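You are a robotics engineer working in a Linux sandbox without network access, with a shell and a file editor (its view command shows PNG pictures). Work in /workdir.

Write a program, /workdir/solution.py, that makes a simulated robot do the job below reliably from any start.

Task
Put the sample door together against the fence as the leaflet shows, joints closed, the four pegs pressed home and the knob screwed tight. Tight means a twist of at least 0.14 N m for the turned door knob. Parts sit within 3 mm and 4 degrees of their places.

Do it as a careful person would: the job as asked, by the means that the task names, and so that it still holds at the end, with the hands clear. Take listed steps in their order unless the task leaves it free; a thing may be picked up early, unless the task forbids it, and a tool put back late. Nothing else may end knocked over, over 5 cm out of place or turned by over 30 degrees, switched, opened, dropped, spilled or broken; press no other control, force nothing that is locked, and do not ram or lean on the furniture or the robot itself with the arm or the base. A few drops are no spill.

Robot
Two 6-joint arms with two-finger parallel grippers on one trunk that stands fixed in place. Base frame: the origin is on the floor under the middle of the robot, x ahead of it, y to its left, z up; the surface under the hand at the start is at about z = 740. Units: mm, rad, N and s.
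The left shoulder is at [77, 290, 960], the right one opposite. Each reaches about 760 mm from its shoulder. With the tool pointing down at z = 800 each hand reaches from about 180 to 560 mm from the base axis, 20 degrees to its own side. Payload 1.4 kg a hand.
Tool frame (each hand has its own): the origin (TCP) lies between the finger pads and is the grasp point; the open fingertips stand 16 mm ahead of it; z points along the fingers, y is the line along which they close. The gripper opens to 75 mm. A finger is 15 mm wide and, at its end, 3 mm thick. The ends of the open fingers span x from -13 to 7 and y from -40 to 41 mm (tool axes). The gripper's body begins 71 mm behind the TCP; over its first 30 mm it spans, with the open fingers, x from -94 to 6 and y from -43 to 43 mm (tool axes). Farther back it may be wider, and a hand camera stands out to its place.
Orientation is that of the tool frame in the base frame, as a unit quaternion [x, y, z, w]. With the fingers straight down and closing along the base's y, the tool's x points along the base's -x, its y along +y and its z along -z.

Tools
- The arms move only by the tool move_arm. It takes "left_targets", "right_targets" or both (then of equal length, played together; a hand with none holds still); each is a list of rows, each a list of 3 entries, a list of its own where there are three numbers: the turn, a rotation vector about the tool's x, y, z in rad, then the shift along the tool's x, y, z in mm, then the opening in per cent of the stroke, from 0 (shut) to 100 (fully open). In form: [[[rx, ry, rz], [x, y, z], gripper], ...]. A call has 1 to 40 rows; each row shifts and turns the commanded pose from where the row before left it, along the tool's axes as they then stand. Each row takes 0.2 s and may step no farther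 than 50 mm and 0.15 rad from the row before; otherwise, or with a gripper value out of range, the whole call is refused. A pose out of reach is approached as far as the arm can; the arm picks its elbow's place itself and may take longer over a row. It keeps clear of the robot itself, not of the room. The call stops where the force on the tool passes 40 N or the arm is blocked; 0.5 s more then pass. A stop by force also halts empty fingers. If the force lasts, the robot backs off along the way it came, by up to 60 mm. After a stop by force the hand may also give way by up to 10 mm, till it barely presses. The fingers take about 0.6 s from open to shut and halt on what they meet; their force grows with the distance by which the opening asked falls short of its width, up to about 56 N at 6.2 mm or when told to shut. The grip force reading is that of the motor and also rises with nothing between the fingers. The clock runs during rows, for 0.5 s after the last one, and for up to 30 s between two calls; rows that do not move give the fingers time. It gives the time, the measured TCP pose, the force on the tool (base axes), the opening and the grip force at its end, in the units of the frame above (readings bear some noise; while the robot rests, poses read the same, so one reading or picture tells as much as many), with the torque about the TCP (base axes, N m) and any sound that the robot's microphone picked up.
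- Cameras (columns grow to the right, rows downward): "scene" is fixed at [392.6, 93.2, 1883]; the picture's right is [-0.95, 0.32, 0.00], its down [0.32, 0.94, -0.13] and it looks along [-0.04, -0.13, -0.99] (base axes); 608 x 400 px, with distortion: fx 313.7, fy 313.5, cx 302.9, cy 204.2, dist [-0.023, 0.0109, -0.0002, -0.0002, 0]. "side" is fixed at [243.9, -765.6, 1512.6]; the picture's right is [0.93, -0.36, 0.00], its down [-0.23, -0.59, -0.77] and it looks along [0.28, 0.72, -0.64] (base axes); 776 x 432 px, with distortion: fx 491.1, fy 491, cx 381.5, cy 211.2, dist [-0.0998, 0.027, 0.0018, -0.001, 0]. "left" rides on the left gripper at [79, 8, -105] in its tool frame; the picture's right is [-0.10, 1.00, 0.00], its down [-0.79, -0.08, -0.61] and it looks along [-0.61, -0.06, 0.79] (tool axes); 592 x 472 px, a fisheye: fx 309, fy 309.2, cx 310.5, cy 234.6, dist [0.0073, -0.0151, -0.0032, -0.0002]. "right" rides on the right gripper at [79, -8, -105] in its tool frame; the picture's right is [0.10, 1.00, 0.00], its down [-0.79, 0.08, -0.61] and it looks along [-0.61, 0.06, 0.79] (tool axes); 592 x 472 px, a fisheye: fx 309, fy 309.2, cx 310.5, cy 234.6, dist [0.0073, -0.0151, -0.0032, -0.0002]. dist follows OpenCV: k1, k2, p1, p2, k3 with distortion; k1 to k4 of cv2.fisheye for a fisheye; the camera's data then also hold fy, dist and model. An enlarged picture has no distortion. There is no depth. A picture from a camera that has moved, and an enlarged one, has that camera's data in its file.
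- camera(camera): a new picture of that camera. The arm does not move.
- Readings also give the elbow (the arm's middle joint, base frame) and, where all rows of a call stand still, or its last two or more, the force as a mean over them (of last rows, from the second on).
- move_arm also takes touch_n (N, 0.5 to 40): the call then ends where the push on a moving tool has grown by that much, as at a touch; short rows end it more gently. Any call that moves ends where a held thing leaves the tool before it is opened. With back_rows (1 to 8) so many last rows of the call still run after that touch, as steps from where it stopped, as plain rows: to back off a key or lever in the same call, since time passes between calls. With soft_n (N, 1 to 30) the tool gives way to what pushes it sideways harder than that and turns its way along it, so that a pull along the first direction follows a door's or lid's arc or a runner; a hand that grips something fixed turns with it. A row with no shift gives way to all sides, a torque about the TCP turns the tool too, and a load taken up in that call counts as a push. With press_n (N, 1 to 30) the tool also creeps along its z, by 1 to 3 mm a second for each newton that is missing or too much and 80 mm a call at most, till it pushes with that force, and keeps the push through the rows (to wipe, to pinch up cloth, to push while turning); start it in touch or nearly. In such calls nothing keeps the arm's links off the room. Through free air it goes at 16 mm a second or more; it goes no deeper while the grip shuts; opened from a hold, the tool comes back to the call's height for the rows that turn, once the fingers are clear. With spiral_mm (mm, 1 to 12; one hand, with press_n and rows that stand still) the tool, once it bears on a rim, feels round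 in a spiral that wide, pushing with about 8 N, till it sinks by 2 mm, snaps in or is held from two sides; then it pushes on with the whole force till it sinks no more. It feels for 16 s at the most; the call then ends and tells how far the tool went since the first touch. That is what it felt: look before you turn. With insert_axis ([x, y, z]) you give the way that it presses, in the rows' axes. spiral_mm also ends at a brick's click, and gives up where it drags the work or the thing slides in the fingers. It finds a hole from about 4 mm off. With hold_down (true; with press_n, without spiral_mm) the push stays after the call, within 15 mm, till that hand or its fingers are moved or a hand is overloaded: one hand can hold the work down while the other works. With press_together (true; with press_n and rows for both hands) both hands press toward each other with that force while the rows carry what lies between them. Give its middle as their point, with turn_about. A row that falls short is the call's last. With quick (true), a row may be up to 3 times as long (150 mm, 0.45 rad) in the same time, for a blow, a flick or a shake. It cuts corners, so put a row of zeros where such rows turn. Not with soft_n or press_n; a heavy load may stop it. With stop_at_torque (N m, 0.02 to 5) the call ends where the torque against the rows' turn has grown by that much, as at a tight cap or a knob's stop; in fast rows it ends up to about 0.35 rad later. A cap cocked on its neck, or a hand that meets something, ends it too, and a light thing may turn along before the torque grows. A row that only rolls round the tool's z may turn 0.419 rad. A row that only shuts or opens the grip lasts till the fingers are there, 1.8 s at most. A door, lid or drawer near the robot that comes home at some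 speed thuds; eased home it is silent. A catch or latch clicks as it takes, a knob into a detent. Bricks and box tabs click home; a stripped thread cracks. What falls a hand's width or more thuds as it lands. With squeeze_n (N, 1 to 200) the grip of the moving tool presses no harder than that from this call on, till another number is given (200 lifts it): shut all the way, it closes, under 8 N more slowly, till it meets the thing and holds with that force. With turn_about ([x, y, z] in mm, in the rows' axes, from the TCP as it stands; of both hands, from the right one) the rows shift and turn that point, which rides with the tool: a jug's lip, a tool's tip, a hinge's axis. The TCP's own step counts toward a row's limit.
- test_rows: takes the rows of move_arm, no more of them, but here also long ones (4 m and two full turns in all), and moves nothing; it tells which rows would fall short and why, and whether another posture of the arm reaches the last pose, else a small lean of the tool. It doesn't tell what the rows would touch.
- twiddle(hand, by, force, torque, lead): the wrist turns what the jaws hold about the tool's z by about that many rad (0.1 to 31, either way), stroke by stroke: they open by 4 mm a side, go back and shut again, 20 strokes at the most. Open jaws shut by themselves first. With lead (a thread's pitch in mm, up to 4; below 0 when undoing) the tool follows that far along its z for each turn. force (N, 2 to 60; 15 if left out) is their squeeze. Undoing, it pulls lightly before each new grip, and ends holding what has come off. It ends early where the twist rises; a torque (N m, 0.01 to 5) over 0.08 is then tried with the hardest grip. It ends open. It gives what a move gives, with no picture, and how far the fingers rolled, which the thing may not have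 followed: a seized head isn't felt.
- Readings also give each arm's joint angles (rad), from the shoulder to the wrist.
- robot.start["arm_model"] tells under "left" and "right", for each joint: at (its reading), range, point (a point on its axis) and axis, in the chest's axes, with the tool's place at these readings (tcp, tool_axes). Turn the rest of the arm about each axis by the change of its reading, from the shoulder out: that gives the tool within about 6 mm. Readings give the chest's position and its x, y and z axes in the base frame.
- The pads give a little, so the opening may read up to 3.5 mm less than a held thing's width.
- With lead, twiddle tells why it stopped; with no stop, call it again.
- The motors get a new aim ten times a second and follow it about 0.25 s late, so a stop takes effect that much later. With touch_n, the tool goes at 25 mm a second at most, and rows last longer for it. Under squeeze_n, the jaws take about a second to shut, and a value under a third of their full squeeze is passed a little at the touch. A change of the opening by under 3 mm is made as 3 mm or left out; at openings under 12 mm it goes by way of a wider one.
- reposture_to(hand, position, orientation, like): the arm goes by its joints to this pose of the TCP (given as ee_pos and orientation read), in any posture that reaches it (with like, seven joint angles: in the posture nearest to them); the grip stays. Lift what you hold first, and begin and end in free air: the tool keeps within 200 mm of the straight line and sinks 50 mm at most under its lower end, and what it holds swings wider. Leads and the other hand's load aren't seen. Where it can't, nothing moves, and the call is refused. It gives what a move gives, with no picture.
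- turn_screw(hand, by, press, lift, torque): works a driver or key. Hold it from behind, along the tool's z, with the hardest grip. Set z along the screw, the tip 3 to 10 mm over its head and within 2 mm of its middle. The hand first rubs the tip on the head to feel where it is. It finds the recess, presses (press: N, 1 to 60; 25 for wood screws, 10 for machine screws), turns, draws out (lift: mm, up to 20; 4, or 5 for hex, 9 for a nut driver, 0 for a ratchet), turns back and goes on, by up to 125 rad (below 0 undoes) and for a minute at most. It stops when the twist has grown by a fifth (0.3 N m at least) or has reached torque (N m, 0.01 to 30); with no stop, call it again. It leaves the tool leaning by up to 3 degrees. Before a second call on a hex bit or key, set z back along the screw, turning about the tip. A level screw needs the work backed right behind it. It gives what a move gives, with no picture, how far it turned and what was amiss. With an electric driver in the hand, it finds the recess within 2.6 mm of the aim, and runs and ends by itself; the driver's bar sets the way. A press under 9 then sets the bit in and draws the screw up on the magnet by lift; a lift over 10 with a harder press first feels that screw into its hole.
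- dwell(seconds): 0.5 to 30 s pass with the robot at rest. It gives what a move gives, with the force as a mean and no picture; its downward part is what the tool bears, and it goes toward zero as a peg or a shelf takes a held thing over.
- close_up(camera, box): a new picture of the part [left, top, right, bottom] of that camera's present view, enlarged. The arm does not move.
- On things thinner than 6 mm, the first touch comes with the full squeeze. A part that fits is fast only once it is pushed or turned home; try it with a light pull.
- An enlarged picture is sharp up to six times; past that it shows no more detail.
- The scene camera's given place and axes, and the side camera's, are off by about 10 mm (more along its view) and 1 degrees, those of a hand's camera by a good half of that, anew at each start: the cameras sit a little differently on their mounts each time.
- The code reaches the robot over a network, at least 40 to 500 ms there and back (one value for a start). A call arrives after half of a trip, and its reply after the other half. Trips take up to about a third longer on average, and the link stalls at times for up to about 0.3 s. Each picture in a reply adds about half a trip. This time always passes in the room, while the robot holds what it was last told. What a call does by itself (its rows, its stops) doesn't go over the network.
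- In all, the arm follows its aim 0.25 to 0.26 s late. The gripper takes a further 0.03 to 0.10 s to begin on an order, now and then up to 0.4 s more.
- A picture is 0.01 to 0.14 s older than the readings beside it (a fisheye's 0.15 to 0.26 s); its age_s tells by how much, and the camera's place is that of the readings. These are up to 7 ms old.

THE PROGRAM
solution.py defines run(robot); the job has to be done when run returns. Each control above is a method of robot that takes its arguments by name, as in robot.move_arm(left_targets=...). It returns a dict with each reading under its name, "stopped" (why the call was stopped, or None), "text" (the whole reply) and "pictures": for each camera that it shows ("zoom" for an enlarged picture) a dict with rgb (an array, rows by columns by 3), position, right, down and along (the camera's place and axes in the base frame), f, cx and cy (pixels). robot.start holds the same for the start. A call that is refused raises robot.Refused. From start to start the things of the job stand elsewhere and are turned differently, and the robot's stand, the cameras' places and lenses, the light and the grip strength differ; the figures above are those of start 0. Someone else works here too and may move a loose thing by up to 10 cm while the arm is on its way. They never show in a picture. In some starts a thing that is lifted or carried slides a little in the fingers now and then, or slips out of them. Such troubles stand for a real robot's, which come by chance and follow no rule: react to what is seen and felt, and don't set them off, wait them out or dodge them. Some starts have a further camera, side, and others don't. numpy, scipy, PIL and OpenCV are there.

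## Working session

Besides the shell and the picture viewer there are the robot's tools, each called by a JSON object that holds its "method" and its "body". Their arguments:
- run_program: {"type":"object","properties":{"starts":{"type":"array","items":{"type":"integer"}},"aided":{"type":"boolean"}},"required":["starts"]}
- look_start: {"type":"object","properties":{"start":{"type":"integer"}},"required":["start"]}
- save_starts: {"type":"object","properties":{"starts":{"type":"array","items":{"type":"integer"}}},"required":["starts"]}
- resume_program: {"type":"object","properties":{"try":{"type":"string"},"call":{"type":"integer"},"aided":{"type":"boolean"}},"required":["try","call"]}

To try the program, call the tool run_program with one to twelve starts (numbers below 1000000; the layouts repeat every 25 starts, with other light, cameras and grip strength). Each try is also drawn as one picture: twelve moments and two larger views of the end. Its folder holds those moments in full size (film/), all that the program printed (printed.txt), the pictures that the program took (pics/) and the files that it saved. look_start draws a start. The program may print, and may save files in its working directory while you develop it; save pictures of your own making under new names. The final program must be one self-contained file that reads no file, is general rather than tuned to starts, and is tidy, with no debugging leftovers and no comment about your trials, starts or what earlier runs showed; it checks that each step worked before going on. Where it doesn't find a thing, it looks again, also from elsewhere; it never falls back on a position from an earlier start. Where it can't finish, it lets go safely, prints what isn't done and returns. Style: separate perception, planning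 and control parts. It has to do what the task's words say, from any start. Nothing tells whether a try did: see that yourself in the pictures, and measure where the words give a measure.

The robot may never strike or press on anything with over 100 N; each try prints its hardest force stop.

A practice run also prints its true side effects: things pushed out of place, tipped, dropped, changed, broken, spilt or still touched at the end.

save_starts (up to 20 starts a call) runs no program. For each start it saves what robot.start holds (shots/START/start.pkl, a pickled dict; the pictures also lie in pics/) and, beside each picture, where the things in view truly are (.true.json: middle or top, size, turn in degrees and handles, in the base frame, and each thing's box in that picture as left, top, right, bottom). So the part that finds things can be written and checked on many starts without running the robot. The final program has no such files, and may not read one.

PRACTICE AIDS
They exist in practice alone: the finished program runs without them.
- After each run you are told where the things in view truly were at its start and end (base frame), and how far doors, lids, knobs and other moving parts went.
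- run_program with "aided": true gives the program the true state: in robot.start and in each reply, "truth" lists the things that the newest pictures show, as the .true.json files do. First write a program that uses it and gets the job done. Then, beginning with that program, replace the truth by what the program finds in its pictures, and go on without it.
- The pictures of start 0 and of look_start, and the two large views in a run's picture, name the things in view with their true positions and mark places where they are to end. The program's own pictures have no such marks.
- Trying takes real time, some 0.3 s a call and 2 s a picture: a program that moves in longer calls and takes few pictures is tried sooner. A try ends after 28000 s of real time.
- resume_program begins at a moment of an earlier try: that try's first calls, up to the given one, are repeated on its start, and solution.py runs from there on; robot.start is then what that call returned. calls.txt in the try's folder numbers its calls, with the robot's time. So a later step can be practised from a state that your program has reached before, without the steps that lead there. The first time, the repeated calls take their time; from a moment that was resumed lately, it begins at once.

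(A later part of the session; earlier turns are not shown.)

```bash
cd /workdir; cat src/40_planning.py
```

```text
# ----------------------------------------------------------------------------
# Planning: grips
# ----------------------------------------------------------------------------

DOWN = np.diag([-1.0, 1.0, -1.0])
FINGERTIP = 16.0
STROKE = 75.0
TRAVEL_HEIGHT = 50.0
FINGER_ROOM = 8.0
FINGER_BACKS = 1.8
JOINT_ROOM = 0.06
LAYING_ROOM = 2.0
HOME = 2.5
REAR = (-1, 0)
FACES = (REAR, (1, 0), (0, -1), (0, 1))
TURNING_TILT = 11
HAND = Shape([Solid(box((-94, 6), both(43), (-71, -101)), BLACK), Solid(box((60, 100), both(30), (-90, -125)), BLACK)],
             step=8)
SPINS = [flat(0, 0, angle) for angle in np.radians(np.arange(0, 360, 15))]


def pointing(x, y, z, yaw, tilt):
    """A tool pose with the fingertips over (x, y) and z above the ground, swung forward by tilt."""
    turn = rotation((0, 0, yaw)) @ rotation((0, -tilt, 0)) @ DOWN
    return pose((x, y, z + 6.5 * abs(math.sin(tilt))), turn) @ pose((0, 0, -FINGERTIP))


def raised(place, height):
    return shifted(place, z=height)


def facing(place, yaw):
    """A level pose at the same point."""
    return flat(*place[:2, 3], yaw, place[2, 3])


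def levelled(place):
    """A flat part's pose, tipped level about its middle."""
    middle = carry(place, (0, 0, THICKNESS / 2))
    return flat(*middle[:2], yaw_of(place), middle[2] - THICKNESS / 2)


def clamped(kind, hold):
    """How a part lies in the hand once the pads have shut on it: square to them and midway between."""
    if kind in FLAT_PARTS or abs(hold[1, 2]) > 0.7:
        axis = hold[:3, np.abs(hold[1, :2]).argmax() if kind in FLAT_PARTS else 2]
        turn = rotation(np.cross(axis * np.sign(axis[1]), (0, 1, 0)))
    else:
        turn = rotation(np.cross(hold[:3, 2], unit(hold[:3, 2] * (1, 0, 1))))
    middle = SHAPES[kind].middle
    return pose(carry(hold, middle) * (1, 0, 1), turn @ hold[:3, :3]) @ pose(-middle)


class Grip:
    """A way to hold or push a part: the tool's pose in the part's frame, the opening to come with and a cost."""

    def __init__(self, tool, width, cost, room=FINGER_ROOM):
        self.tool = tool
        self.width = width
        self.opening = width + 2 * room
        self.cost = cost


@functools.lru_cache(maxsize=None)
def flat_grips(kind, offsets=(0, -25, 25, -50, 50), tilts=(0, 10, 20, 30, 40), height=3, room=FINGER_ROOM):
    """Grips across a flat part, along its length and with the hand leaning along it."""
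    shape = SHAPES[kind]
    size = shape.high - shape.low
    along = 0.0 if size[0] > size[1] else math.pi / 2
    return [Grip(flat(*shape.middle[:2], yaw) @ pointing(offset + 7 * math.tan(tilt), 0, height, 0, tilt),
                 size[:2].min(), (offset / 45) ** 2 + 2 * (tilt - 0.1) ** 2 + (height - 3 + FINGER_ROOM - room) / 3, room)
            for yaw, offset, tilt in itertools.product((along, along + math.pi), offsets, np.radians(tilts))]


def awkward_grips(part):
    """Shallow and narrow grips for a flat part that is hemmed in, rolled with it if it leans. A rail has its tenons too."""
    tipped = inverse(levelled(part.pose)) @ part.pose
    grips = [Grip(grip.tool, grip.width, grip.cost + 10 - room / 2, room) for end in both(1) for grip in tenon_grips(end)
             for room in (8, 4) if part.kind == "rail" and is_level(part)]
    for share in (0,) if is_level(part) else (0, 0.5, 1):
        for height, room in itertools.product((3, 6, 9), (8, 5, 3.5)):
            for grip in flat_grips(part.kind, (0, -35, 35, -65, 65), (0, 20, 35), height, room):
                tool = blend(pose((0, 0, 9)), tipped @ pose((0, 0, 9)), share) @ pose((0, 0, -9)) @ grip.tool
                section = carry(inverse(tool) @ tipped, part.shape.points)
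                section = section[np.abs(section[:, 0]) < 12]
                across = section[section[:, 2] < FINGERTIP - 2, 1]
                if len(across) and np.ptp(across) > np.ptp(section[:, 1]) - 6:
                    centred = tool @ pose((0, (section[:, 1].max() + section[:, 1].min()) / 2, 0))
                    grips.append(Grip(centred, np.ptp(section[:, 1]), grip.cost + 2 * lean_of(tipped) * (1 - share), room))
    return grips


def pinching(x, z, tilt, floor=0.0):
    """A tool pose with the pads on a point in the plane y = 0, as far as the floor allows."""
    height = max(z - 8.5 * math.cos(tilt) - 6.5 * abs(math.sin(tilt)), floor + 1.6)
    return pointing(x + 8.5 * math.sin(tilt), 0, height, 0, tilt)


@functools.lru_cache(maxsize=None)
def round_grips(kind, tilts):
    """Grips on the top of a peg, which leave its foot free to enter a hole, or round the head of the knob."""
    grips = []
    for yaw, tilt in itertools.product(np.radians((0, -30, 30, -60, 60, -90, 90)), np.radians(tilts)):
        tool = pointing(2.3 - 6.1 * math.cos(tilt), 0, 21, 0, tilt) if kind == "peg" else pinching(0, KNOB_HEAD, tilt)
        grips.append(Grip(flat(0, 0, yaw) @ tool, 8 if kind == "peg" else 31, yaw ** 2 + tilt ** 2))
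    return grips


def fallen_grips(part, resting, hemmed_in=False):
    """Grips on a round part that has fallen over, in which it can be put on the mat in a resting pose.

    They go across it, with the hand leaning along it, or on its ends; on the neck of a knob that is upside down.
    One that is hemmed in may be taken anywhere along it, and by the edge of the fingertips.
    """
    axis, size = part.pose[:3, 2], part.shape.high - part.shape.low
    along = math.atan2(axis[1], axis[0])
    if axis[2] < -0.9:
        ways = [(1, 22, yaw, 0) for yaw in np.radians(np.arange(0, 360, 30))]
    else:
        heights = (size[2] - 7.5, size[2] / 2, 8) if hemmed_in and part.kind == "peg" else (size[2] - 7.5,)
        ways = [(height, size[0], along + turn, cost) for height in heights for turn, cost in ((math.pi, 0), (0, 3))]
        ways += [(size[2] / 2, size[2], along + turn + skew, 0.5 + 4 * abs(skew))
                 for turn in both(math.pi / 2) for skew in (0, *both(0.2) * hemmed_in)]
    tilts = np.radians((-43, -39, -35, -20, 0, 20, 35, 40, 42, 44, 47, 50))
    offsets = [(0, 8), (0, 4), (-4.5, 8), (4.5, 8)] + [(-6, 4), (6, 4), (-7.5, 4), (0, 2.5)] * hemmed_in
    grips = []
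    for (height, width, yaw, cost), tilt, (shift, room) in itertools.product(ways, tilts, offsets):
        x, y, z = carry(part.pose, (0, 0, height))
        tool = inverse(part.pose) @ flat(x, y, yaw) @ pinching(shift, z, tilt, part.bottom)
        if any(hand_fits(raised(resting, -KIT_HEIGHT) @ spin @ tool, width + 2 * room, []) for spin in SPINS):
            grips.append(Grip(tool, width, cost + 3 * tilt ** 2 + abs(shift) / 4 + (FINGER_ROOM - room) / 4, room))
    return grips


def on_its_side(kind):
    """The pose in which a round part is laid down, with a little room under it for the fingertips."""
    return raised(leaning_over(kind, math.pi / 2), LAYING_ROOM)


def usual_grips(kind):
    return flat_grips(kind) if kind in FLAT_PARTS else round_grips(kind, (0, TURNING_TILT, 20, 28, 35, 40, 45))


@functools.lru_cache(maxsize=None)
def pushers(shape, face, along=0):
    """Ways to set the fingers against the side of a flat thing that faces along (x, y), so far along that side.

    They are wide open on a long side that faces along x, nearly shut on a rail's line and shut on a side toward y.
    Where there is no other way, the hand stands crosswise.
    """
    part = Body("part", np.eye(4), shape=shape)
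    if face[1]:
        spot, opening, tilts = (along, 0), 0.0, (0, 10, 20, 30, 40, 47)
    elif shape is SHAPES["rail"] or abs(along) >= HOLE_Y:
        spot, opening, tilts = (0, along or 1), 12.0, (10, 16, 22, 28, 35, 42)
    else:
        spot, opening, tilts = (0, along), STROKE, (0, 5, 10, 15, 20, 25, 32, 40, 47)
    outward = np.array([*face, 0.0])
    grips = []
    crosswise = itertools.product(both(math.pi / 2), np.radians((0, 10))) if opening < STROKE else ()
    for yaw, tilt in (*itertools.product((0, math.pi), np.radians(tilts)), *crosswise):
        ahead = 12 * math.tan(tilt) * math.cos(yaw) * abs(face[1])
        tool = pointing(spot[0] + ahead, spot[1], 4.5, yaw, tilt)
        fingers = carry(tool, finger_shape(opening).points)
        fingers, away = fingers[fingers[:, 2] < THICKNESS], np.max(shape.corners @ outward) + 30
        for step, count in ((4, 75), (0.2, 21)):
            touching = depth_in(part, fingers + (away - step * np.arange(count))[:, None, None] * outward).max(axis=1) > 0
            away -= step * (touching.argmax() - 1)
        if touching.any():
            away += FINGER_BACKS * abs(tool[:3, 1] @ outward) - 0.2
            cost = 3 * (tilt - 0.55 + 0.3 * abs(face[1])) ** 2 + 5 * abs(math.sin(yaw))
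            grips.append(Grip(shifted(tool, *away * outward), opening, cost, room=0))
    return grips


def footing(shape):
    """The middle of a flat thing's sole, and the mean square of the sole's distance from there."""
    sole = shape.points[shape.points[:, 2] < 0.1, :2]
    return sole.mean(axis=0), sole.var(axis=0).sum()


def front_corners(place):
    """The corners of the frame that belong against the fence, with the frame at a pose."""
    return carry(place, [(FENCE_X, y, 0) for y in both(130)])


def sliding(frame, face, along, way):
    """The step, in its own axes, that friction lets the frame take when a spot on one of its faces is pushed so far.

    A push through the middle of its sole shifts it, and one off the middle turns it too.
    """
    middle, inertia = footing(frame.shape)
    lever = along - middle[abs(face[0])]
    shift = way / (1 + lever ** 2 / inertia)
    turn = shift * lever * (face[0] - face[1]) / inertia
    return flat(*middle, turn / 2) @ flat(*np.multiply(face, -shift), turn / 2) @ flat(*-middle)


@functools.lru_cache(maxsize=None)
def tenon_grips(end):
    """Ways to take the tenon at a rail's +x or -x end between the fingertips."""
    return [Grip(pointing(end * 91, 1, 4, math.pi * (end > 0), tilt), 24, 3 * (tilt - 0.45) ** 2, room=13)
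            for tilt in np.radians((10, 20, 27, 35, 42))]


@functools.lru_cache(maxsize=None)
def shoulder_grips(end):
    """Ways to take a rail across, close to the shoulder at its +x or -x end."""
    return [Grip(pointing(end * 60, 0, 4, math.pi * (end < 0), tilt), 37, 3 * (tilt - 0.3) ** 2)
            for tilt in np.radians((10, 20, 30, 40, 47))]


# ----------------------------------------------------------------------------
# Planning: which hand, which grip and by way of where
# ----------------------------------------------------------------------------

LANE = Body("lane", np.eye(4), shape=Shape([Solid(box((-165, FENCE_X), both(142), (-20, 40)), UNKNOWN)], step=500))


def room(points, bodies):
    """At least how far points lie from all these bodies."""
    centre = points.mean(axis=0)
    reach = np.linalg.norm(points - centre, axis=1).max() + 15
    near = [body for body in bodies
            if np.linalg.norm(body.middle - centre) < reach + np.linalg.norm(body.shape.high - body.shape.low) / 2]
    return min([15.0, points[:, 2].min() + KIT_HEIGHT] + [-depth_in(body, points).max() for body in near])


def outline_of(part, place, height=13.5):
    """Points round a part, at a height where they meet the other things on the mat."""
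    return carry(place, part.shape.points[::5] * (1, 1, 0) + (0, 0, height))


def hand_fits(tool, opening, bodies):
    fingers = carry(tool, finger_shape(float(round(opening))).points[::3])
    return room(fingers, bodies) > 1.5 and room(carry(tool, HAND.points), bodies) > 10


def grip_frame(arm, kind, place):
    """The frame that a part's grips are given in: level for a flat part, facing the arm for a round one that stands."""
    if kind not in ROUND_PARTS:
        return levelled(place)
    return facing(place, arm.calibration.bearing(place)) if lean_of(place) < 0.6 else place


def fits_at(arm, kind, grip, places, bodies):
    return all(hand_fits(grip_frame(arm, kind, place) @ grip.tool, grip.opening, bodies) for place in places)


def strain(arm, kind, grips, places):
    """For each grip and place, a cost that grows as the joints near their ends, there or above it."""
    tools = np.array([grip_frame(arm, kind, place) for place in places]) @ np.array([grip.tool for grip in grips])[:, None]
    high = tools.copy()
    high[..., 2, 3] += TRAVEL_HEIGHT
    margins = arm.calibration.margins(np.array([tools, high]).reshape(-1, 4, 4)).reshape(2, *tools.shape[:2]).min(axis=0)
    costs = np.where(margins > JOINT_ROOM, 0.1 / np.maximum(margins, JOINT_ROOM) ** 1.3, np.inf)
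    return costs + np.array([[grip.cost] for grip in grips]) + 0.4 * arm.parked


class Planner:
    """Chooses hands, grips and places for what the bench shows."""

    def __init__(self, arms, bench):
        self.arms = arms
        self.bench = bench

    def way(self, part, grips, places, arms=None, going_along=()):
        """The arm and grip that serve best at all these poses of a part, with room for the fingers; None if none does."""
        bodies, staying = self.bench.others(part), self.bench.others(part, *going_along)
        rated = [(cost, arm, grip) for arm in (arms or self.arms) if grips
                 for cost, grip in zip(strain(arm, part.kind, grips, places).max(axis=1), grips) if cost < np.inf]
        for _, arm, grip in sorted(rated, key=lambda option: option[0]):
            if fits_at(arm, part.kind, grip, places[:1], bodies) and fits_at(arm, part.kind, grip, places[1:], staying):
                return arm, grip
        return None

    def sweep(self, arm, knob, tool):
        """The headings between which a hand can turn a knob: its left and right ends."""
        yaws = arm.calibration.bearing(knob) + np.radians(np.arange(-130, 131, 5))
        margins = arm.calibration.margins(np.array([facing(knob, yaw) @ tool for yaw in yaws]))
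        runs = [list(run) for good, run in itertools.groupby(range(len(yaws)), lambda i: margins[i] > 0.12) if good]
        longest = max(runs, key=len, default=[0])
        return yaws[longest[-1]], yaws[longest[0]]

    def free_places(self, part, aside, lying):
        """Poses in which a part rests on the mat with room all round it; aside means out of the door's way."""
        bodies = self.bench.others(part) + [LANE] * aside
        yaws = np.radians((0, 90, 180, 270) if part.kind in FLAT_PARTS else (90, 135, 180, 225, 270) if lying else (0,))
        resting = on_its_side(part.kind) if lying else np.eye(4)
        places = []
        for x, y, yaw in itertools.product(range(-120, 101, 20), range(-390, 391, 30), yaws):
            points = outline_of(part, flat(x, y, yaw))
            if np.all(np.abs(points[:, :2]) < KIT_HALF - 4 - 30 * lying) and room(points, bodies) > 13:
                places.append(flat(x, y, yaw) @ resting)
        return places

    def leg(self, part, arms, grips, ends, places):
        """For each place, the least cost of carrying a part between it and the ends in one grip."""
        costs, bodies = [np.full(len(places), np.inf)], self.bench.others(part)
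        for arm in arms:
            at_ends = strain(arm, part.kind, grips, ends).max(axis=1) if ends else np.array([grip.cost for grip in grips])
            best = [index for index in np.argsort(at_ends)[:12 if ends else 24]
                    if at_ends[index] < np.inf and fits_at(arm, part.kind, grips[index], ends, bodies)]
            if best:
                chosen = [grips[index] for index in best]
                costs += list(np.maximum(strain(arm, part.kind, chosen, places), at_ends[best, None]))
        return np.min(costs, axis=0)

    def stopover(self, part, goal, aside, holder=None, lying=False):
        """Where to set a part down so that it can go on to its goal: the arm, the grip and the place; None if nowhere.

        A round part that is in the hand may be thought of as spun about its axis.
        """
        if holder:
            spins = SPINS if part.kind in ROUND_PARTS else SPINS[:1]
            tool = inverse(holder.hold)
            if part.kind in FLAT_PARTS:
                tool = raised(tool, max(0, 2 - carry(tool, finger_shape(STROKE).corners)[:, 2].min()))
            arms, grips, starts = [holder], [Grip(spin @ tool, holder.opening, 0) for spin in spins], []
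        else:
            arms, grips, starts = self.arms, usual_grips(part.kind), [part.pose]
        places = self.free_places(part, aside, lying)
        if not places:
            return None
        total = self.leg(part, arms, grips, starts, places)
        total += np.minimum(self.leg(part, self.arms, goal.grips, goal.places, places), 50)
        total += [sum(np.linalg.norm(gap(place, end)[:3]) for end in (part.pose, *goal.places[:1])) / 600 for place in places]
        plans = []
        for index in np.argsort(total)[:60 if holder else 15]:
            way = self.way(part, grips, [*starts, places[index]], arms) if total[index] < np.inf else None
            plans += [(*way, places[index])] if way else []
            about = [shifted(places[index], x, y, -LAYING_ROOM) for x in both(6) for y in both(6)]
            if way and (not lying or self.way(part, goal.grips, about)):
                return plans[-1]
        return next(iter(plans), None)

    def parking(self, arm, goal, aside):
        """Where to set down what a hand holds. A round part that it can't stand up is laid so that it can be next."""
        part = arm.held
        plan = self.stopover(part, goal, aside, arm) or (aside and self.stopover(part, goal, False, arm))
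        if plan or part.kind in FLAT_PARTS:
            return plan
        righting = fallen_grips(Body(part.kind, leaning_over(part.kind, math.pi / 2)), np.eye(4))
        return self.stopover(part, Goal([], righting), True, arm, lying=True)

    def fetch(self, part, goal, aside=False):
        """How to pick a part up: the arm, the grip and whether that grip serves at the goal; None if it can't be done."""
        if part.has_fallen:
            lying = on_its_side(part.kind)
            ways = (self.way(part, fallen_grips(part, *case), [part.pose]) for case in ((np.eye(4),), (lying,), (lying, True)))
            return next(((*way, False) for way in ways if way), None)
        if is_level(part):
            way = None if aside else self.way(part, goal.grips, [part.pose, *goal.places])
            if way:
                return *way, True
            way = self.stopover(part, goal, aside)
            if way:
                return *way[:2], False
        way = self.way(part, awkward_grips(part) if part.kind in FLAT_PARTS else usual_grips(part.kind), [part.pose])
        return way and (*way, False)

    def drag(self, part, goal):
        """Where to push a flat part that is out of reach or hemmed in: the face to push by and the place; None if nowhere."""
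        bodies, start, options = self.bench.others(part), outline_of(part, part.pose), []
        least, bounds = np.clip(room(start, bodies) - 1, -1, 6), np.maximum(KIT_HALF, np.abs(start[:, :2]).max(axis=0) + 10)
        for face in FACES:
            for distance in range(20, 141, 20):
                place = part.pose @ flat(*np.multiply(face, -distance))
                points = outline_of(part, place)
                if room(points, bodies) < least or np.any(np.abs(points[:, :2]) > bounds):
                    break
                if self.way(part, flat_grips(part.kind), [place]) and self.can_push(part, face, 0, place):
                    easy = self.way(part, flat_grips(part.kind, tilts=(0, 10, 20, 30)), [shifted(place, x=20), *goal.places])
                    options.append((distance if easy else 300 - distance, face, place))
                    if easy:
                        break
        return min(options, key=lambda option: option[0])[1:] if options else None

    def can_push(self, part, face, along, place):
        places = [part.pose @ flat(*np.multiply(face, 6)), place]
        return self.way(part, pushers(part.shape, face, along), places, going_along=self.bench.built_in)

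    def slide(self, frame):
        """The push that brings the frame best in line with the stops and meets nothing: the face, where on it and the step.

        From behind it is pushed on the rails' lines only, as they would stay behind otherwise.
        """
        middle, bodies = np.r_[footing(frame.shape)[0], 0], self.bench.others(frame)
        least = min(room(outline_of(frame, frame.pose, 7), bodies) - 0.3, 3)
        sides = (-40, round(middle[0]) - 15, 105)
        spots = {REAR: both(HOLE_Y), (1, 0): (0, *both(HOLE_Y)), (0, -1): sides, (0, 1): sides}
        pushes = [(face, along, sliding(frame, face, along, way))
                  for face in spots for along in spots[face] for way in (7, 12, 18, 24, 32)]

        def cost(push):
            place = frame.pose @ push[2]
            front = front_corners(place)[:, 0].max() - (STOP_X - 15)
            overhang = max(-KIT_HALF[0] - 35 - carry(place, frame.shape.corners)[:, 0].min(), 0)
            return math.hypot(max(-0.3 * front, 2 * front), 2 * overhang, carry(place, middle)[1], 180 * yaw_of(place))
        for face, along, step in sorted(pushes, key=cost):
            places = [frame.pose @ blend(np.eye(4), step, share) for share in (0.5, 1)]
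            if all(room(outline_of(frame, place, 7), bodies) > least for place in places):
                if self.can_push(frame, face, along, places[-1]):
                    return face, along, step
        return None


# ----------------------------------------------------------------------------
# Planning: the door
# ----------------------------------------------------------------------------

class Goal:
    """The poses in which a part has to be held, and the grips that will do for that."""

    def __init__(self, places, grips):
        self.places = places
        self.grips = grips


class Slot:
    """Where a flat part belongs. It is set down at the entry and pushed along x; at the mouth it meets the frame."""

    def __init__(self, name, kind, place, entry, mouth):
        self.name = name
        self.kind = kind
        self.place = place
        self.entry = shifted(place, x=entry - place[0, 3])
        self.mouth = mouth
        self.rear = -1 if place[0, 0] > 0 else 1
        self.rear_face = (self.rear, 0)
        self.goal = Goal([self.entry], flat_grips(kind))

    def lacking(self, part):
        """How far a part is short of its place."""
        return self.place[0, 3] - part.pose[0, 3]

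    def has_on_track(self, part):
        off = gap(self.place, part.pose)
        return (part.kind == self.kind and is_level(part) and np.all(np.abs(off[1:]) < spread(10, 8, 3)[1:])
                and self.entry[0, 3] - 15 < part.pose[0, 3] < self.place[0, 3] + 6)


SLOTS = [Slot("the grooved stile", "grooved stile", flat(112, 0), 76, 84),
         Slot("the right rail", "rail", flat(21, -111), -11, -3),
         Slot("the left rail", "rail", flat(21, 111, math.pi), -11, -3),
         *(Slot(f"board {number + 1}", "board", flat(75 - 36 * number, 0), -103, -62) for number in range(4)),
         Slot("the tongued stile", "tongued stile", flat(-70, 0), -112, -97)]
GROOVED, RAILS, BOARDS, TONGUED = SLOTS[0], SLOTS[1:3], SLOTS[3:7], SLOTS[7]
HOLES = [(slot, side) for slot in (GROOVED, TONGUED) for side in both(1)]


class Door:
    """Tells from the bench how far the door has got."""

    def __init__(self, bench):
        self.bench = bench

    @property
    def is_pegged(self):
        return any(part.kind == "peg" for part in self.bench.built_in)

    def built(self):
        """The parts that are built in, by their slots."""
        return {slot: part for slot in SLOTS for part, place in self.bench.built_in.items() if np.all(place == slot.place)}

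    def is_astray(self):
        """Whether the frame has left its place between the stops."""
        return any(not slot.has_on_track(part) or slot is GROOVED and slot.lacking(part) > 12
                   for slot, part in self.built().items())

    def filled(self):
        """The part in each slot, or on its way in, up to the first empty slot."""
        parts = self.built()
        for slot in () if self.is_astray() else (slot for slot in SLOTS if slot not in parts):
            found = [part for part in self.bench.parts if slot.has_on_track(part) and part not in parts.values()]
            if not found:
                break
            parts[slot] = min(found, key=slot.lacking)
        return parts

    def note_progress(self):
        """The parts that have come home, one after the other, are built in."""
        for slot, part in itertools.takewhile(lambda pair: pair[0].lacking(pair[1]) <= HOME, self.filled().items()):
            self.bench.built_in[part] = slot.place

    def loose(self):
        filled = self.filled()
        placed = [*filled.values(), *self.bench.built_in]
        if TONGUED in filled:
            placed += [self.standing_at("peg", self.hole(slot, side, filled[slot])) for slot, side in HOLES]
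            placed.append(self.standing_at("knob", self.stud(filled[TONGUED])))
        return [part for part in self.bench.parts if part not in placed]

    def strays(self):
        """Loose parts that are in the door's way, or that lie on another part. The highest come first."""
        def leaning(part):
            lifted = part.bottom > 4 if is_level(part) else part.middle[2] > 11
            return lifted and room(carry(part.pose, part.shape.points), self.bench.others(part, self.bench.kit)) < 2
        found = [part for part in self.loose() if leaning(part) or depth_in(LANE, carry(part.pose, part.shape.points)).max() > 0]
        return sorted(found, key=lambda part: -part.middle[2])

    def tenon(self, slot, part, end):
        """The middle of the tip of a rail's front (1) or rear (-1) tenon."""
        return carry(part.pose, (-end * slot.rear * 99, 1, THICKNESS / 2))

    def middle_line(self, slot):
        """The y along which a slot's part has to come in."""
        parts = self.filled()
        if slot in RAILS and GROOVED in parts:
            return slot.place[1, 3] + parts[GROOVED].pose[1, 3]
        if slot is not GROOVED and all(rail in parts for rail in RAILS):
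            return np.mean([self.tenon(rail, parts[rail], -1)[1] for rail in RAILS])
        return slot.place[1, 3]

    def entry(self, slot):
        return shifted(slot.entry, y=self.middle_line(slot) - slot.entry[1, 3])

    def straight(self, slot, rail):
        """A rail's pose if it lay square to its mortise, as far in as it is."""
        return shifted(slot.place, x=-slot.lacking(rail), y=self.filled()[GROOVED].pose[1, 3])

    def home(self, slot, part):
        """Where to push a part: to its place, but along its own line as long as it is short of the mouth."""
        stile = self.filled().get(GROOVED)
        if slot is TONGUED:
            return shifted(slot.place, y=self.middle_line(slot) if part.pose[0, 3] < slot.mouth + 12 else part.pose[1, 3])
        return slot.place if slot is GROOVED or stile is None else shifted(slot.place, y=stile.pose[1, 3])

    def hole(self, slot, side, stile=None):
        """The top of a peg's hole, in a stile that is in its place unless it is given."""
        inset = HOLE_INSET if slot is TONGUED else -HOLE_INSET
        return pose(carry(stile.pose if stile else slot.place, (inset, side * HOLE_Y, THICKNESS)))

    def stud(self, stile=None):
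        return pose(carry(stile.pose if stile else TONGUED.place, (0, 0, STUD_TOP)))

    def standing_at(self, kind, place):
        """The peg that stands in a hole, or the knob on the stud; None if there is none."""
        for part in self.bench.of_kind(kind):
            off = part.pose[:3, 3] - place[:3, 3]
            if not part.has_fallen and np.linalg.norm(off[:2]) < 6 and off[2] < -2:
                return part
        return None


class Seeker:
    """Where a hole or the stud may truly lie, relative to where it is seen."""

    CAPTURE = 0.85

    def __init__(self):
        self.spots = np.array(list(itertools.product(np.arange(-3, 3.1, 0.25), repeat=2)))
        self.chances = np.exp(-0.5 * np.square(self.spots / 0.8).sum(axis=1))

    def caught(self, offsets, blur):
        return ndtr((self.CAPTURE - np.linalg.norm(self.spots - offsets[..., None, :], axis=-1)) / blur)

    def best(self):
        return self.spots[np.argmax(self.caught(self.spots, 0.5) @ self.chances)]

    def missed(self, offset):
        self.chances *= 1 - 0.9 * self.caught(offset, 0.25)
```

```bash
cat /tmp/bash_jobs.1000/42c2908df920/stdout | cut -c1-170
```

```text
2
042_start401  n13 med [ 0.9 -0.4] worst to [ 1.6 -1. ] z15 f1013 47s
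042_start402  n13 med [-0.4  0. ] worst kn [-1.   1.2] z14 f988 39s
042_start407  n13 med [-0.6 -0.2] worst kn [-1.5  1.2] z14 f1236 40s
042_start409  n13 med [-0.1 -0.2] worst kn [-0.7  0.9] z14 f946 42s
042_start410  n13 med [ 0.  -0.2] worst to [1.2 0.3] z15 f920 38s
042_start412  n13 med [ 0.9 -0.3] worst ra [ 1.8 -0.6] z9 f890 62s
042_start414  n13 med [0.8 0. ] worst ra [ 2.  -0.4] z9 f919 37s
042_start415  n13 med [0.2 0. ] worst to [1.4 0.2] z15 f1040 44s
042_start417  n13 med [ 0.7 -0.2] worst bo [ 1.5 -0.5] z9 f966 38s
042_start419  n13 med [ 0.8 -0.7] worst to [ 1.6 -0.8] z19 f1032 61s
042_start420  n13 med [ 0.8 -0.3] worst bo [ 1.6 -0.5] z9 f957 29s
042_start421  n13 med [ 0.2 -0.1] worst to [ 1.3 -0.9] z15 f1005 17s
043_start500  n13 med [-0.3 -0.4] worst kn [-0.9  0.7] z14 f930 36s
043_start503  n13 med [-0.3 -0.2] worst kn [-0.9  0.7] z14 f983 58s
043_start504  n13 med [-0.1 -0.2] worst kn [-0.4  1. ] z14 f954 46s
043_start505  n13 med [ 0.1 -0.1] worst to [ 1.3 -1. ] z15 f830 57s
043_start506  n13 med [ 0.7 -0.1] worst ra [ 1.8 -0.5] z9 f850 34s
043_start508  n13 med [-0.2  0. ] worst kn [-0.8  1.2] z14 f920 40s
043_start511  n13 med [0.3 0.5] worst to [ 1.6 -1.2] z15 f930 47s
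043_start513  n13 med [ 0.3 -0.4] worst ra [ 1.2 -0.1] z9 f891 59s
043_start516  n13 med [-0.4 -0.8] worst bo [-0.1 -1.6] z9 f932 56s
043_start518  n13 med [ 0.3 -0.5] worst to [ 1.4 -1.1] z15 f927 47s
043_start523  n13 med [-0.1 -0. ] worst bo [ 0.8 -1.5] z9 f780 30s
043_start524  n13 med [-0.4 -0.3] worst bo [-2.4 -2.5] z9 f1117 48s
052_start700  n13 med [-0.2 -1.2] worst to [-0.  -2.3] z15 f1238 33s
052_start701  n13 med [-0.4 -0. ] worst kn [-1.3  0.9] z14 f900 36s
052_start702  n13 med [0.1 0.2] worst ra [ 1.3 -0. ] z9 f870 67s
052_start704  n13 med [0.7 0.1] worst bo [ 1.6 -0.3] z9 f954 36s
052_start705  n13 med [0.1 0. ] worst to [1.6 0.8] z15 f718 78s
052_start707  n13 med [0.7 0. ] worst to [1.7 0.4] z15 f1237 55s
052_start709  n13 med [ 0.1 -0.6] worst to [ 1.6 -0.7] z15 f779 41s
052_start711  n13 med [0.3 0.3] worst to [ 1.5 -1.1] z15 f967 39s
052_start712  n12 med [-0.3 -0.3] worst kn [-0.9  1.1] z14 f955 57s
052_start716  n13 med [0. 0.] worst ra [ 0.6 -1.6] z9 f891 71s
052_start718  n13 med [ 0.4 -0.5] worst to [ 1.4 -1.2] z15 f951 32s
052_start721  n13 med [ 0.9 -0.4] worst bo [ 1.5 -0.5] z9 f902 26s

real	13m40.735s
user	26m52.834s
sys	0m7.315s
459:[433] ===== pressing peg 1 home t=812 real=1082
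499:[469] move_arm {'quick': True} STOP: None [('t', 862.6), ('heard', 'snap')]
505:[473] ===== pressing peg 2 home t=867 real=1165
561:[528] move_arm {'quick': True} STOP: None [('t', 952.8), ('heard', 'snap'), ('stops so far', 1)]
568:[532] ===== pressing peg 3 home t=957 real=1284
601:[568] move_arm [('heard', 'snap')]
619:[582] ===== pressing peg 4 home t=1034 real=1382
647:[608] move_arm {'quick': True} STOP: None [('t', 1074.0), ('heard', 'snap'), ('stops so far', 1)]
While clearing the board out of the way: the kit doesn't show as expected in the left camera.
While pressing peg 2 home: the peg hasn't snapped in.
While screwing the knob tight: injected: the held thing left the tool.
The door is finished.
real 2016 s, cpu 157 s, looks 173
```

```bash
cd /workdir; cat src/00_head.py src/10_geometry.py src/20_models.py; sed -n 1,149p src/30_vision.py; cat build.py
```

```text
"""Puts the sample door together against the fence of its kit board."""
import collections
import contextlib
import functools
import itertools
import math

import cv2
import numpy as np
from scipy.linalg import block_diag
from scipy.ndimage import percentile_filter
from scipy.spatial import ConvexHull, cKDTree
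from scipy.spatial.transform import Rotation
from scipy.special import ndtr

# ----------------------------------------------------------------------------
# Geometry (mm, rad; a pose is a 4 x 4 matrix)
# ----------------------------------------------------------------------------

def rotation(vector):
    return Rotation.from_rotvec(np.array(vector, float)).as_matrix()


def rotation_vector(matrix):
    return Rotation.from_matrix(matrix).as_rotvec()


def pose(place=(0, 0, 0), turn=None):
    out = np.eye(4)
    out[:3, 3] = place
    if turn is not None:
        out[:3, :3] = turn
    return out


def flat(x, y, yaw=0.0, z=0.0):
    """A level pose."""
    return pose((x, y, z), rotation((0, 0, yaw)))


def inverse(p):
    return pose(-p[:3, :3].T @ p[:3, 3], p[:3, :3].T)


def carry(p, points):
    return np.asarray(points, float) @ p[:3, :3].T + p[:3, 3]


def nudge(p, step):
    """Shift a pose and turn it about its own origin, both along the outer axes."""
    return pose(p[:3, 3] + step[:3], rotation(step[3:]) @ p[:3, :3])


def shifted(p, x=0.0, y=0.0, z=0.0):
    return pose(p[:3, 3] + (x, y, z), p[:3, :3])


def gap(a, b):
    """The step that nudges pose a to pose b."""
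    return np.r_[b[:3, 3] - a[:3, 3], rotation_vector(b[:3, :3] @ a[:3, :3].T)]


def blend(a, b, share):
    return nudge(a, share * gap(a, b))


def twice(turn):
    """Applies a turn to both halves of a step."""
    return np.kron(np.eye(2), turn)


def yaw_of(p):
    return math.atan2(p[1, 0] - p[0, 1], p[0, 0] + p[1, 1])


def heading(tool):
    """The yaw of a hand that points about down: 0 with the fingers closing along y."""
    return math.atan2(-tool[0, 1], tool[1, 1])


def lean_of(p):
    return math.acos(np.clip(p[2, 2], -1, 1))


def wrap(angle):
    return (angle + math.pi) % (2 * math.pi) - math.pi


def unit(v):
    v = np.asarray(v, float)
    return v / np.maximum(np.linalg.norm(v, axis=-1, keepdims=True), 1e-12)


def spread(shift, turn_deg, lift=None, lean_deg=None):
    """Standard deviations of a pose: sideways, upward, leaning and about the vertical."""
    lift = shift if lift is None else lift
    lean = math.radians(turn_deg if lean_deg is None else lean_deg)
    return np.array([shift, shift, lift, lean, lean, math.radians(turn_deg)])


# ----------------------------------------------------------------------------
# Perception: what the things look like
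#
# Places are given in the kit's frame: the origin lies in the middle of the kit
# board's top, x points at the fence, y to the left and z up.
# ----------------------------------------------------------------------------

PINE, CEDAR, WALNUT, FELT, BLACK, STEEL, UNKNOWN, TABLE, DESK_MAT = range(9)

KIT_HALF = np.array([147.5, 430.0])
KIT_HEIGHT = 17.0
TABLE_HEIGHT = 740.0
FENCE_X = 131.0
STOP_X = 102.0
HOLDER_Y = -375.0
HOLDER_XS = (5.0, 43.0, 81.0, 119.0)
THICKNESS = 18.0
HOLE_INSET = 6.0
HOLE_Y = 110.0
PEG_LENGTH = 35.0
PEG_FOOT = 2.0
STUD_TOP = 29.0
KNOB_HEIGHT = 28.0
KNOB_HEAD = 20.5
FLAT_PARTS = ("grooved stile", "tongued stile", "rail", "board")
ROUND_PARTS = ("peg", "knob")


class Solid:
    """A convex piece of one material."""

    def __init__(self, corners, material):
        self.corners = np.array(corners, float)
        self.material = material
        hull = ConvexHull(self.corners)
        _, first, face = np.unique(hull.equations.round(4) + 0.0, axis=0,
                                   return_index=True, return_inverse=True)
        face = face.ravel()
        self.planes = hull.equations[first]
        self.edges = sorted({tuple(sorted(set(hull.simplices[a]) & set(hull.simplices[b])))
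                             for a, neighbours in enumerate(hull.neighbors)
                             for b in neighbours if face[a] != face[b]})


class Shape:
    """Convex pieces and round marks (x, y, z, radius), with points along all their edges.

    The marks, and the edges that cross a long shape, tell the most about how it lies.
    """

    def __init__(self, solids, marks=(), step=2.5):
        self.solids = solids
        self.marks = marks
        points, tangents = [], []
        for solid in solids:
            for a, b in solid.edges:
                run = solid.corners[b] - solid.corners[a]
                length = np.linalg.norm(run)
                count = max(1, int(length / step)) if length > 1 else 0
                points += [solid.corners[a] + run * (k + 0.5) / count for k in range(count)]
                tangents += [run / length] * count
        plain = len(points)
        for x, y, z, radius in marks:
            for angle in np.arange(12) * math.pi / 6:
                points.append((x + radius * math.cos(angle), y + radius * math.sin(angle), z))
                tangents.append((-math.sin(angle), math.cos(angle), 0))
        self.points = np.array(points)
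        self.tangents = np.array(tangents)
        self.marked = np.arange(len(points)) >= plain
        self.corners = np.vstack([solid.corners for solid in solids])
        self.low = self.corners.min(axis=0)
        self.high = self.corners.max(axis=0)
        self.middle = (self.low + self.high) / 2
        size = self.high - self.low
        self.telling = self.marked | ((size.max() > 100) & (np.abs(self.tangents[:, size.argmax()]) < 0.5))


def box(xs, ys, zs):
    return list(itertools.product(xs, ys, zs))


def both(value):
    return (-value, value)


def mirrored(corners, x=1, y=1):
    return np.array(corners, float) * (x, y, 1)


def turned(profile, sides=20):
    """Corners of a round piece, from its (radius, height) profile."""
    angles = np.arange(sides) * 2 * math.pi / sides
    grow = 2 / (1 + math.cos(math.pi / sides))
    return [(grow * r * math.cos(a), grow * r * math.sin(a), z) for r, z in profile for a in angles]


def kit_shape():
    x, y = KIT_HALF
    solids = [Solid(box(both(x), both(y), (-16, -0.05)), PINE),
              Solid(box(both(x - 0.4), both(y - 0.4), (-1, 0)), FELT),
              Solid(box((FENCE_X, 145), both(146), (0, 14)), PINE),
              Solid(box((-10, 134), (HOLDER_Y - 15, HOLDER_Y + 15), (0, 14)), PINE)]
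    solids += [Solid(box((STOP_X, FENCE_X), (131 * side, 146 * side), (0, 14)), PINE) for side in both(1)]
    screws = [(a, b * side, 14, 3) for side in both(1) for a, b in ((138.5, 90), (108, 138.5), (126, 138.5))]
    return Shape(solids, screws, step=4)


def stile_shape(tongued):
    """Long along y. The mortises open toward +x in the tongued stile, toward -x in the grooved one."""
    slot = (5.4, 12.6)
    pieces = [box(both(19), both(130), (0, slot[0])), box(both(19), both(130), (slot[1], THICKNESS)),
              box(both(19), (122.4, 130), slot), box(both(19), (-130, -122.4), slot),
              box((-19, -9), both(122.4), slot), box((-9, 19 if tongued else 12), both(97.6), slot)]
    facing = 1 if tongued else -1
    solids = [Solid(mirrored(piece, x=facing), PINE) for piece in pieces]
    if tongued:
        solids.append(Solid(box((19, 22.5), both(91), (6, 12)) + box((24,), both(91), (7.5, 10.5)), PINE))
        solids.append(Solid(turned([(2, THICKNESS), (2, STUD_TOP - 0.6), (1.4, STUD_TOP)], 12), STEEL))
    return Shape(solids, [(facing * HOLE_INSET, y, THICKNESS, 4.25) for y in both(HOLE_Y)])


def rail_shape():
    """Long along x, with the groove toward +y."""
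    tenon = box((72, 96), (-11, 13), (6, 12)) + box((99,), (-9, 11), (7.5, 10.5))
    pieces = [box(both(72), both(19), (0, 5.2)), box(both(72), both(19), (12.8, THICKNESS)),
              box(both(72), (-19, 13), (5.2, 12.8)), tenon, mirrored(tenon, x=-1)]
    return Shape([Solid(piece, PINE) for piece in pieces], [(x, 1, 12, 4.7) for x in both(85)])


def board_shape():
    """Long along y, with the tongue toward +x."""
    def face(inner, shoulder, outer):
        return (box(both(18), both(90.5), (inner, shoulder)) + box(both(16.8), both(91.7), (inner, shoulder))
                + box(both(16.5), both(91.7), (outer,)))
    tongue = box((-12, 21.5), both(96.6), (6, 12)) + box((23,), both(95.1), (7.5, 10.5))
    return Shape([Solid(piece, CEDAR) for piece in (face(12.6, 16.5, THICKNESS), face(5.4, 1.5, 0), tongue)])


def joined_shape(places):
    """One shape for several bodies, each at its place. The boards lie loose in it, so their edges don't count."""
    solids = [Solid(carry(place, solid.corners), solid.material)
              for body, place in places.items() for solid in body.shape.solids]
    marks = [(*carry(place, mark[:3]), mark[3]) for body, place in places.items() for mark in body.shape.marks]
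    shape = Shape([solid for solid in solids if solid.material != CEDAR], marks)
    shape.solids = solids
    return shape


@functools.lru_cache(maxsize=None)
def finger_shape(opening):
    """Both fingers, in the tool's frame."""
    tip = box((-6.1, 6.5), (-0.6, 1.9), (16,))
    kink = box((-29.5, 7.1), (0.2, 6.3), (-11.4,))
    root = box((-67.5, 7.2), (3.2, 23), (-52,))
    return Shape([Solid(mirrored(np.add(piece, (0, opening / 2, 0)), y=side), BLACK)
                  for piece in (tip + kink, kink + root) for side in both(1)], step=1.5)


SHAPES = {
    "kit": kit_shape(),
    "grooved stile": stile_shape(False),
    "tongued stile": stile_shape(True),
    "rail": rail_shape(),
    "board": board_shape(),
    "peg": Shape([Solid(turned([(2.8, 0), (4, 4), (4, PEG_LENGTH)], 16), WALNUT)], step=1.2),
    "knob": Shape([Solid(turned([(11, 0), (11, 12.5)]), WALNUT),
                   Solid(turned([(11, 12.5), (15.5, 16), (15.5, 25), (12, KNOB_HEIGHT)]), WALNUT)]),
    "palm": Shape([Solid(box((-110, 14), both(70), (-110, -54)), BLACK)], step=500),
}


class Body:
    """A shape at a pose, and how far that pose may be off."""

    def __init__(self, kind, place, doubt=None, shape=None):
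        self.kind = kind
        self.shape = shape or SHAPES[kind]
        self.pose = place
        self.doubt = doubt

    def copy(self, least_doubt):
        return Body(self.kind, self.pose, np.maximum(self.doubt, least_doubt), self.shape)

    @property
    def middle(self):
        return carry(self.pose, self.shape.middle)

    @property
    def bottom(self):
        return carry(self.pose, self.shape.corners)[:, 2].min()

    @property
    def axes(self):
        """The axes of the doubt: its own, but the kit's for a round part."""
        return twice(np.eye(3) if self.kind in ROUND_PARTS else self.pose[:3, :3])

    @property
    def covariance(self):
        return self.axes * self.doubt ** 2 @ self.axes.T

    @property
    def has_fallen(self):
        return self.kind in ROUND_PARTS and lean_of(self.pose) > 0.6


def cast(bodies, origin, directions):
    """What rays meet first: distance, index of the body, material and the surface's normal."""
    count = len(directions)
    reach = np.full(count, 1e5)
    owner = np.full(count, -1)
    material = np.full(count, UNKNOWN)
    normal = np.tile((0.0, 0.0, 1.0), (count, 1))
    for index, body in enumerate(bodies):
        start = carry(inverse(body.pose), origin)
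        local = directions @ body.pose[:3, :3]
        local[local == 0] = 1e-9
        low, high = (body.shape.low - start) / local, (body.shape.high - start) / local
        near = np.flatnonzero(np.minimum(low, high).max(axis=1) < np.maximum(low, high).min(axis=1))
        for solid in body.shape.solids if len(near) else ():
            slope = local[near] @ solid.planes[:, :3].T
            slope[slope == 0] = 1e-9
            distance = -(solid.planes[:, :3] @ start + solid.planes[:, 3]) / slope
            entries = np.where(slope < 0, distance, -np.inf)
            entry = entries.max(axis=1)
            hit = (entry > 0) & (entry < np.where(slope > 0, distance, np.inf).min(axis=1)) & (entry < reach[near])
            rays = near[hit]
            reach[rays], owner[rays], material[rays] = entry[hit], index, solid.material
            normal[rays] = solid.planes[entries[hit].argmax(axis=1), :3] @ body.pose[:3, :3].T
    return reach, owner, material, normal


def depth_in(body, points):
    """How deep points lie in a body; below 0, at least how far outside."""
    local = carry(inverse(body.pose), points)
    return np.max([-(local @ solid.planes[:, :3].T + solid.planes[:, 3]).max(axis=-1)
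                   for solid in body.shape.solids], axis=0)

# ----------------------------------------------------------------------------
# Perception: fitting the shapes to a picture
# ----------------------------------------------------------------------------

# Brightness, red over blue and red over green (logarithms, against the felt),
# each with its spread, for lit and for shaded faces.
TONES = {
    PINE: (((0.55, 0.3, 0.16), (0.22, 0.06, 0.03)), ((-0.1, 0.42, 0.2), (0.35, 0.1, 0.05))),
    CEDAR: (((0.1, 0.75, 0.47), (0.25, 0.13, 0.08)), ((-0.6, 0.8, 0.5), (0.35, 0.16, 0.09))),
    WALNUT: (((-0.15, 0.4, 0.3), (0.2, 0.09, 0.045)), ((-0.85, 0.53, 0.34), (0.35, 0.13, 0.07))),
    FELT: (((0, 0, 0), (0.25, 0.06, 0.04)), ((-0.4, 0.04, 0.02), (0.3, 0.08, 0.045))),
    BLACK: (((-0.65, 0.11, 0.11), (0.25, 0.08, 0.05)), ((-1.1, 0.2, 0.16), (0.3, 0.16, 0.09))),
    STEEL: (((0.2, 0.05, 0.08), (1.0, 1.0, 1.0)),),
    UNKNOWN: (((0.2, 0.2, 0.15), (0.7, 0.3, 0.18)),),
    TABLE: (((0.45, 0.44, 0.245), (0.25, 0.07, 0.035)),),
    DESK_MAT: (((-0.25, 0.0, -0.12), (0.25, 0.07, 0.045)),),
}
LIT_TONES = np.array([TONES[material][0][0] for material in sorted(TONES)])
TO_TONE = np.array([[1 / 3, 1 / 3, 1 / 3], [1, 0, -1], [1, -1, 0]], np.float32)
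WHITE = math.log(255 + 6)
FISHEYE_RADIUS = 312
EDGE_NOISE = 1.5
WELL_MET = 0.75
FIXED_CAMERA = np.diag(spread(0.01, 0.001) ** 2)


def sample(image, pixels):
    """Interpolated values of an image at an array of (column, row) places."""
    places = pixels.reshape(-1, 2).astype(np.float32)
    padded = np.vstack([places, np.zeros((-len(places) % 1024 + 1024, 2), np.float32)]).reshape(-1, 1024, 2)
    values = cv2.remap(image, padded, None, cv2.INTER_LINEAR, borderMode=cv2.BORDER_REPLICATE)
    return values.reshape(-1, *image.shape[2:])[:len(places)].reshape(*pixels.shape[:-1], *image.shape[2:])


def stated_pose(picture):
    axes = np.stack([picture["right"], picture["down"], picture["along"]], axis=1)
    return pose(picture["position"], Rotation.from_matrix(axes).as_matrix())


class View:
    """A picture with its lens, the camera's pose and that pose's covariance.

    Riders are bodies that move with the camera, such as the fingers and what they hold.
    """

    def __init__(self, picture, place, covariance, riders=()):
        self.rgb = np.asarray(picture["rgb"])[..., :3].astype(np.float32)
        self.size = np.array(self.rgb.shape[1::-1])
        self.focus = np.array([picture["f"], picture.get("fy", picture["f"])])
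        self.centre = np.array([picture["cx"], picture["cy"]])
        self.distortion = picture.get("dist")
        self.fisheye = picture.get("model") == "fisheye"
        self.pose = place
        self.covariance = covariance
        self.riders = list(riders)
        self.smooth = cv2.GaussianBlur(self.rgb, (0, 0), 0.6)
        self.tone = np.log(self.smooth + 6) @ TO_TONE.T
        self.felt = None
        self.belief = {}

    def move(self, place):
        change = place @ inverse(self.pose)
        for rider in self.riders:
            rider.pose = change @ rider.pose
        self.pose = place
        return change

    def pixels(self, points):
        local = carry(inverse(self.pose), points)
        across, ahead, k = local[..., :2], local[..., 2:], self.distortion
        if self.fisheye:
            radius = np.maximum(np.linalg.norm(across, axis=-1, keepdims=True), 1e-9)
            angle = np.arctan2(radius, ahead)
            bent = angle * np.polyval([*k[::-1], 1], np.minimum(angle, 1.3) ** 2)
            return across * bent / radius * self.focus + self.centre
        plane = np.clip(across / np.maximum(ahead, 1e-3), -1.5, 1.5)
        if k is not None:
            x, y = plane[..., 0], plane[..., 1]
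            square = x * x + y * y
            scale = 1 + square * (k[0] + square * (k[1] + square * k[4]))
            plane = np.stack([x * scale + 2 * k[2] * x * y + k[3] * (square + 2 * x * x),
                              y * scale + k[2] * (square + 2 * y * y) + 2 * k[3] * x * y], axis=-1)
        return plane * self.focus + self.centre

    def shows(self, pixels, margin=4):
        inside = np.all((pixels > margin) & (pixels < self.size - 1 - margin), axis=-1)
        if self.fisheye:
            inside &= np.linalg.norm(pixels - self.centre, axis=-1) < FISHEYE_RADIUS - margin
        return inside

    def rays(self, pixels):
        """Directions through about these pixels."""
        plane = (pixels - self.centre) / self.focus
        radius = np.linalg.norm(plane, axis=-1, keepdims=True)
        ahead = radius / np.tan(np.maximum(radius, 1e-6)) if self.fisheye else np.ones_like(radius)
        return unit(np.concatenate([plane, ahead], axis=-1)) @ self.pose[:3, :3].T

    def slopes(self, points):
        """How the pixels of points change as these move along x, y and z."""
        here = self.pixels(points)
        return np.stack([(self.pixels(points + 0.01 * axis) - here) / 0.01 for axis in np.eye(3)], axis=-1)

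    def grid(self, bodies, low, high, count):
        """What a grid of rays in a box of pixels meets: points, index of the body, material."""
        low, high = np.maximum(low, 0), np.minimum(high, self.size)
        stride = max(1.0, math.sqrt(np.prod(np.maximum(high - low, 1)) / count))
        columns, rows = np.meshgrid(np.arange(low[0], high[0], stride), np.arange(low[1], high[1], stride))
        pixels = np.stack([columns.ravel(), rows.ravel()], axis=-1)
        rays = self.rays(pixels[self.shows(pixels)])
        reach, owner, material, _ = cast(bodies, self.pose[:3, 3], rays)
        return self.pose[:3, 3] + rays * reach[:, None], owner, material

    def exposed(self, kinds):
        """A material's tones, and what becomes of the lit one where the picture is too bright for it."""
        mean, width = np.array(kinds[0])
        bright = np.linalg.solve(TO_TONE, self.felt + mean + (0.12, 0, 0))
        if bright.max() <= WHITE:
            return kinds
        glaring = TO_TONE @ np.minimum(bright, WHITE) - self.felt
        return (*kinds, (glaring, width + 0.25 * np.abs(glaring - mean)))

    def balance(self, bodies, fallback=None):
        """Take the felt's colour from where it should show, and judge each pixel's material by it."""
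        points, _, material = self.grid(bodies, np.zeros(2), self.size, 3000)
        self.felt = fallback
        if (material == FELT).sum() > 150 or (fallback is None and (material == FELT).any()):
            tones = sample(self.tone, self.pixels(points[material == FELT]))
            cool = tones[tones[:, 2] <= np.median(tones[:, 2]) + 0.04]
            self.felt = np.median(cool, axis=0)
        if self.felt is None:
            self.felt = np.median(self.tone.reshape(-1, 3), axis=0)
        tone = cv2.GaussianBlur(self.tone, (0, 0), 0.8) - np.float32(self.felt)
        likelihood = dict.fromkeys(TONES, 0)
        for material, kinds in TONES.items():
            for mean, width in self.exposed(kinds):
                misfit = np.square((tone - np.float32(mean)) / np.float32(width)) @ np.full(3, -0.5, np.float32)
                likelihood[material] += np.exp(misfit) / np.float32(np.prod(width))
        total = sum(likelihood.values()) + 1e-6
        self.belief = {material: value / total for material, value in likelihood.items()}


def motion(points, pivot):
    """How points move as a pose about the pivot is nudged: one 3 x 6 matrix each."""
    turning = np.stack([np.cross(axis, points - pivot) for axis in np.eye(3)], axis=-1)
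    return np.concatenate([np.broadcast_to(np.eye(3), turning.shape), turning], axis=-1)


def best_step(view, points, maps, layer, pivot, covariance, sign):
import glob,sys
out=''.join(open(f).read() for f in sorted(glob.glob('/workdir/src/*.py')))
open(sys.argv[1] if len(sys.argv)>1 else '/workdir/solution.py','w').write(out)
```

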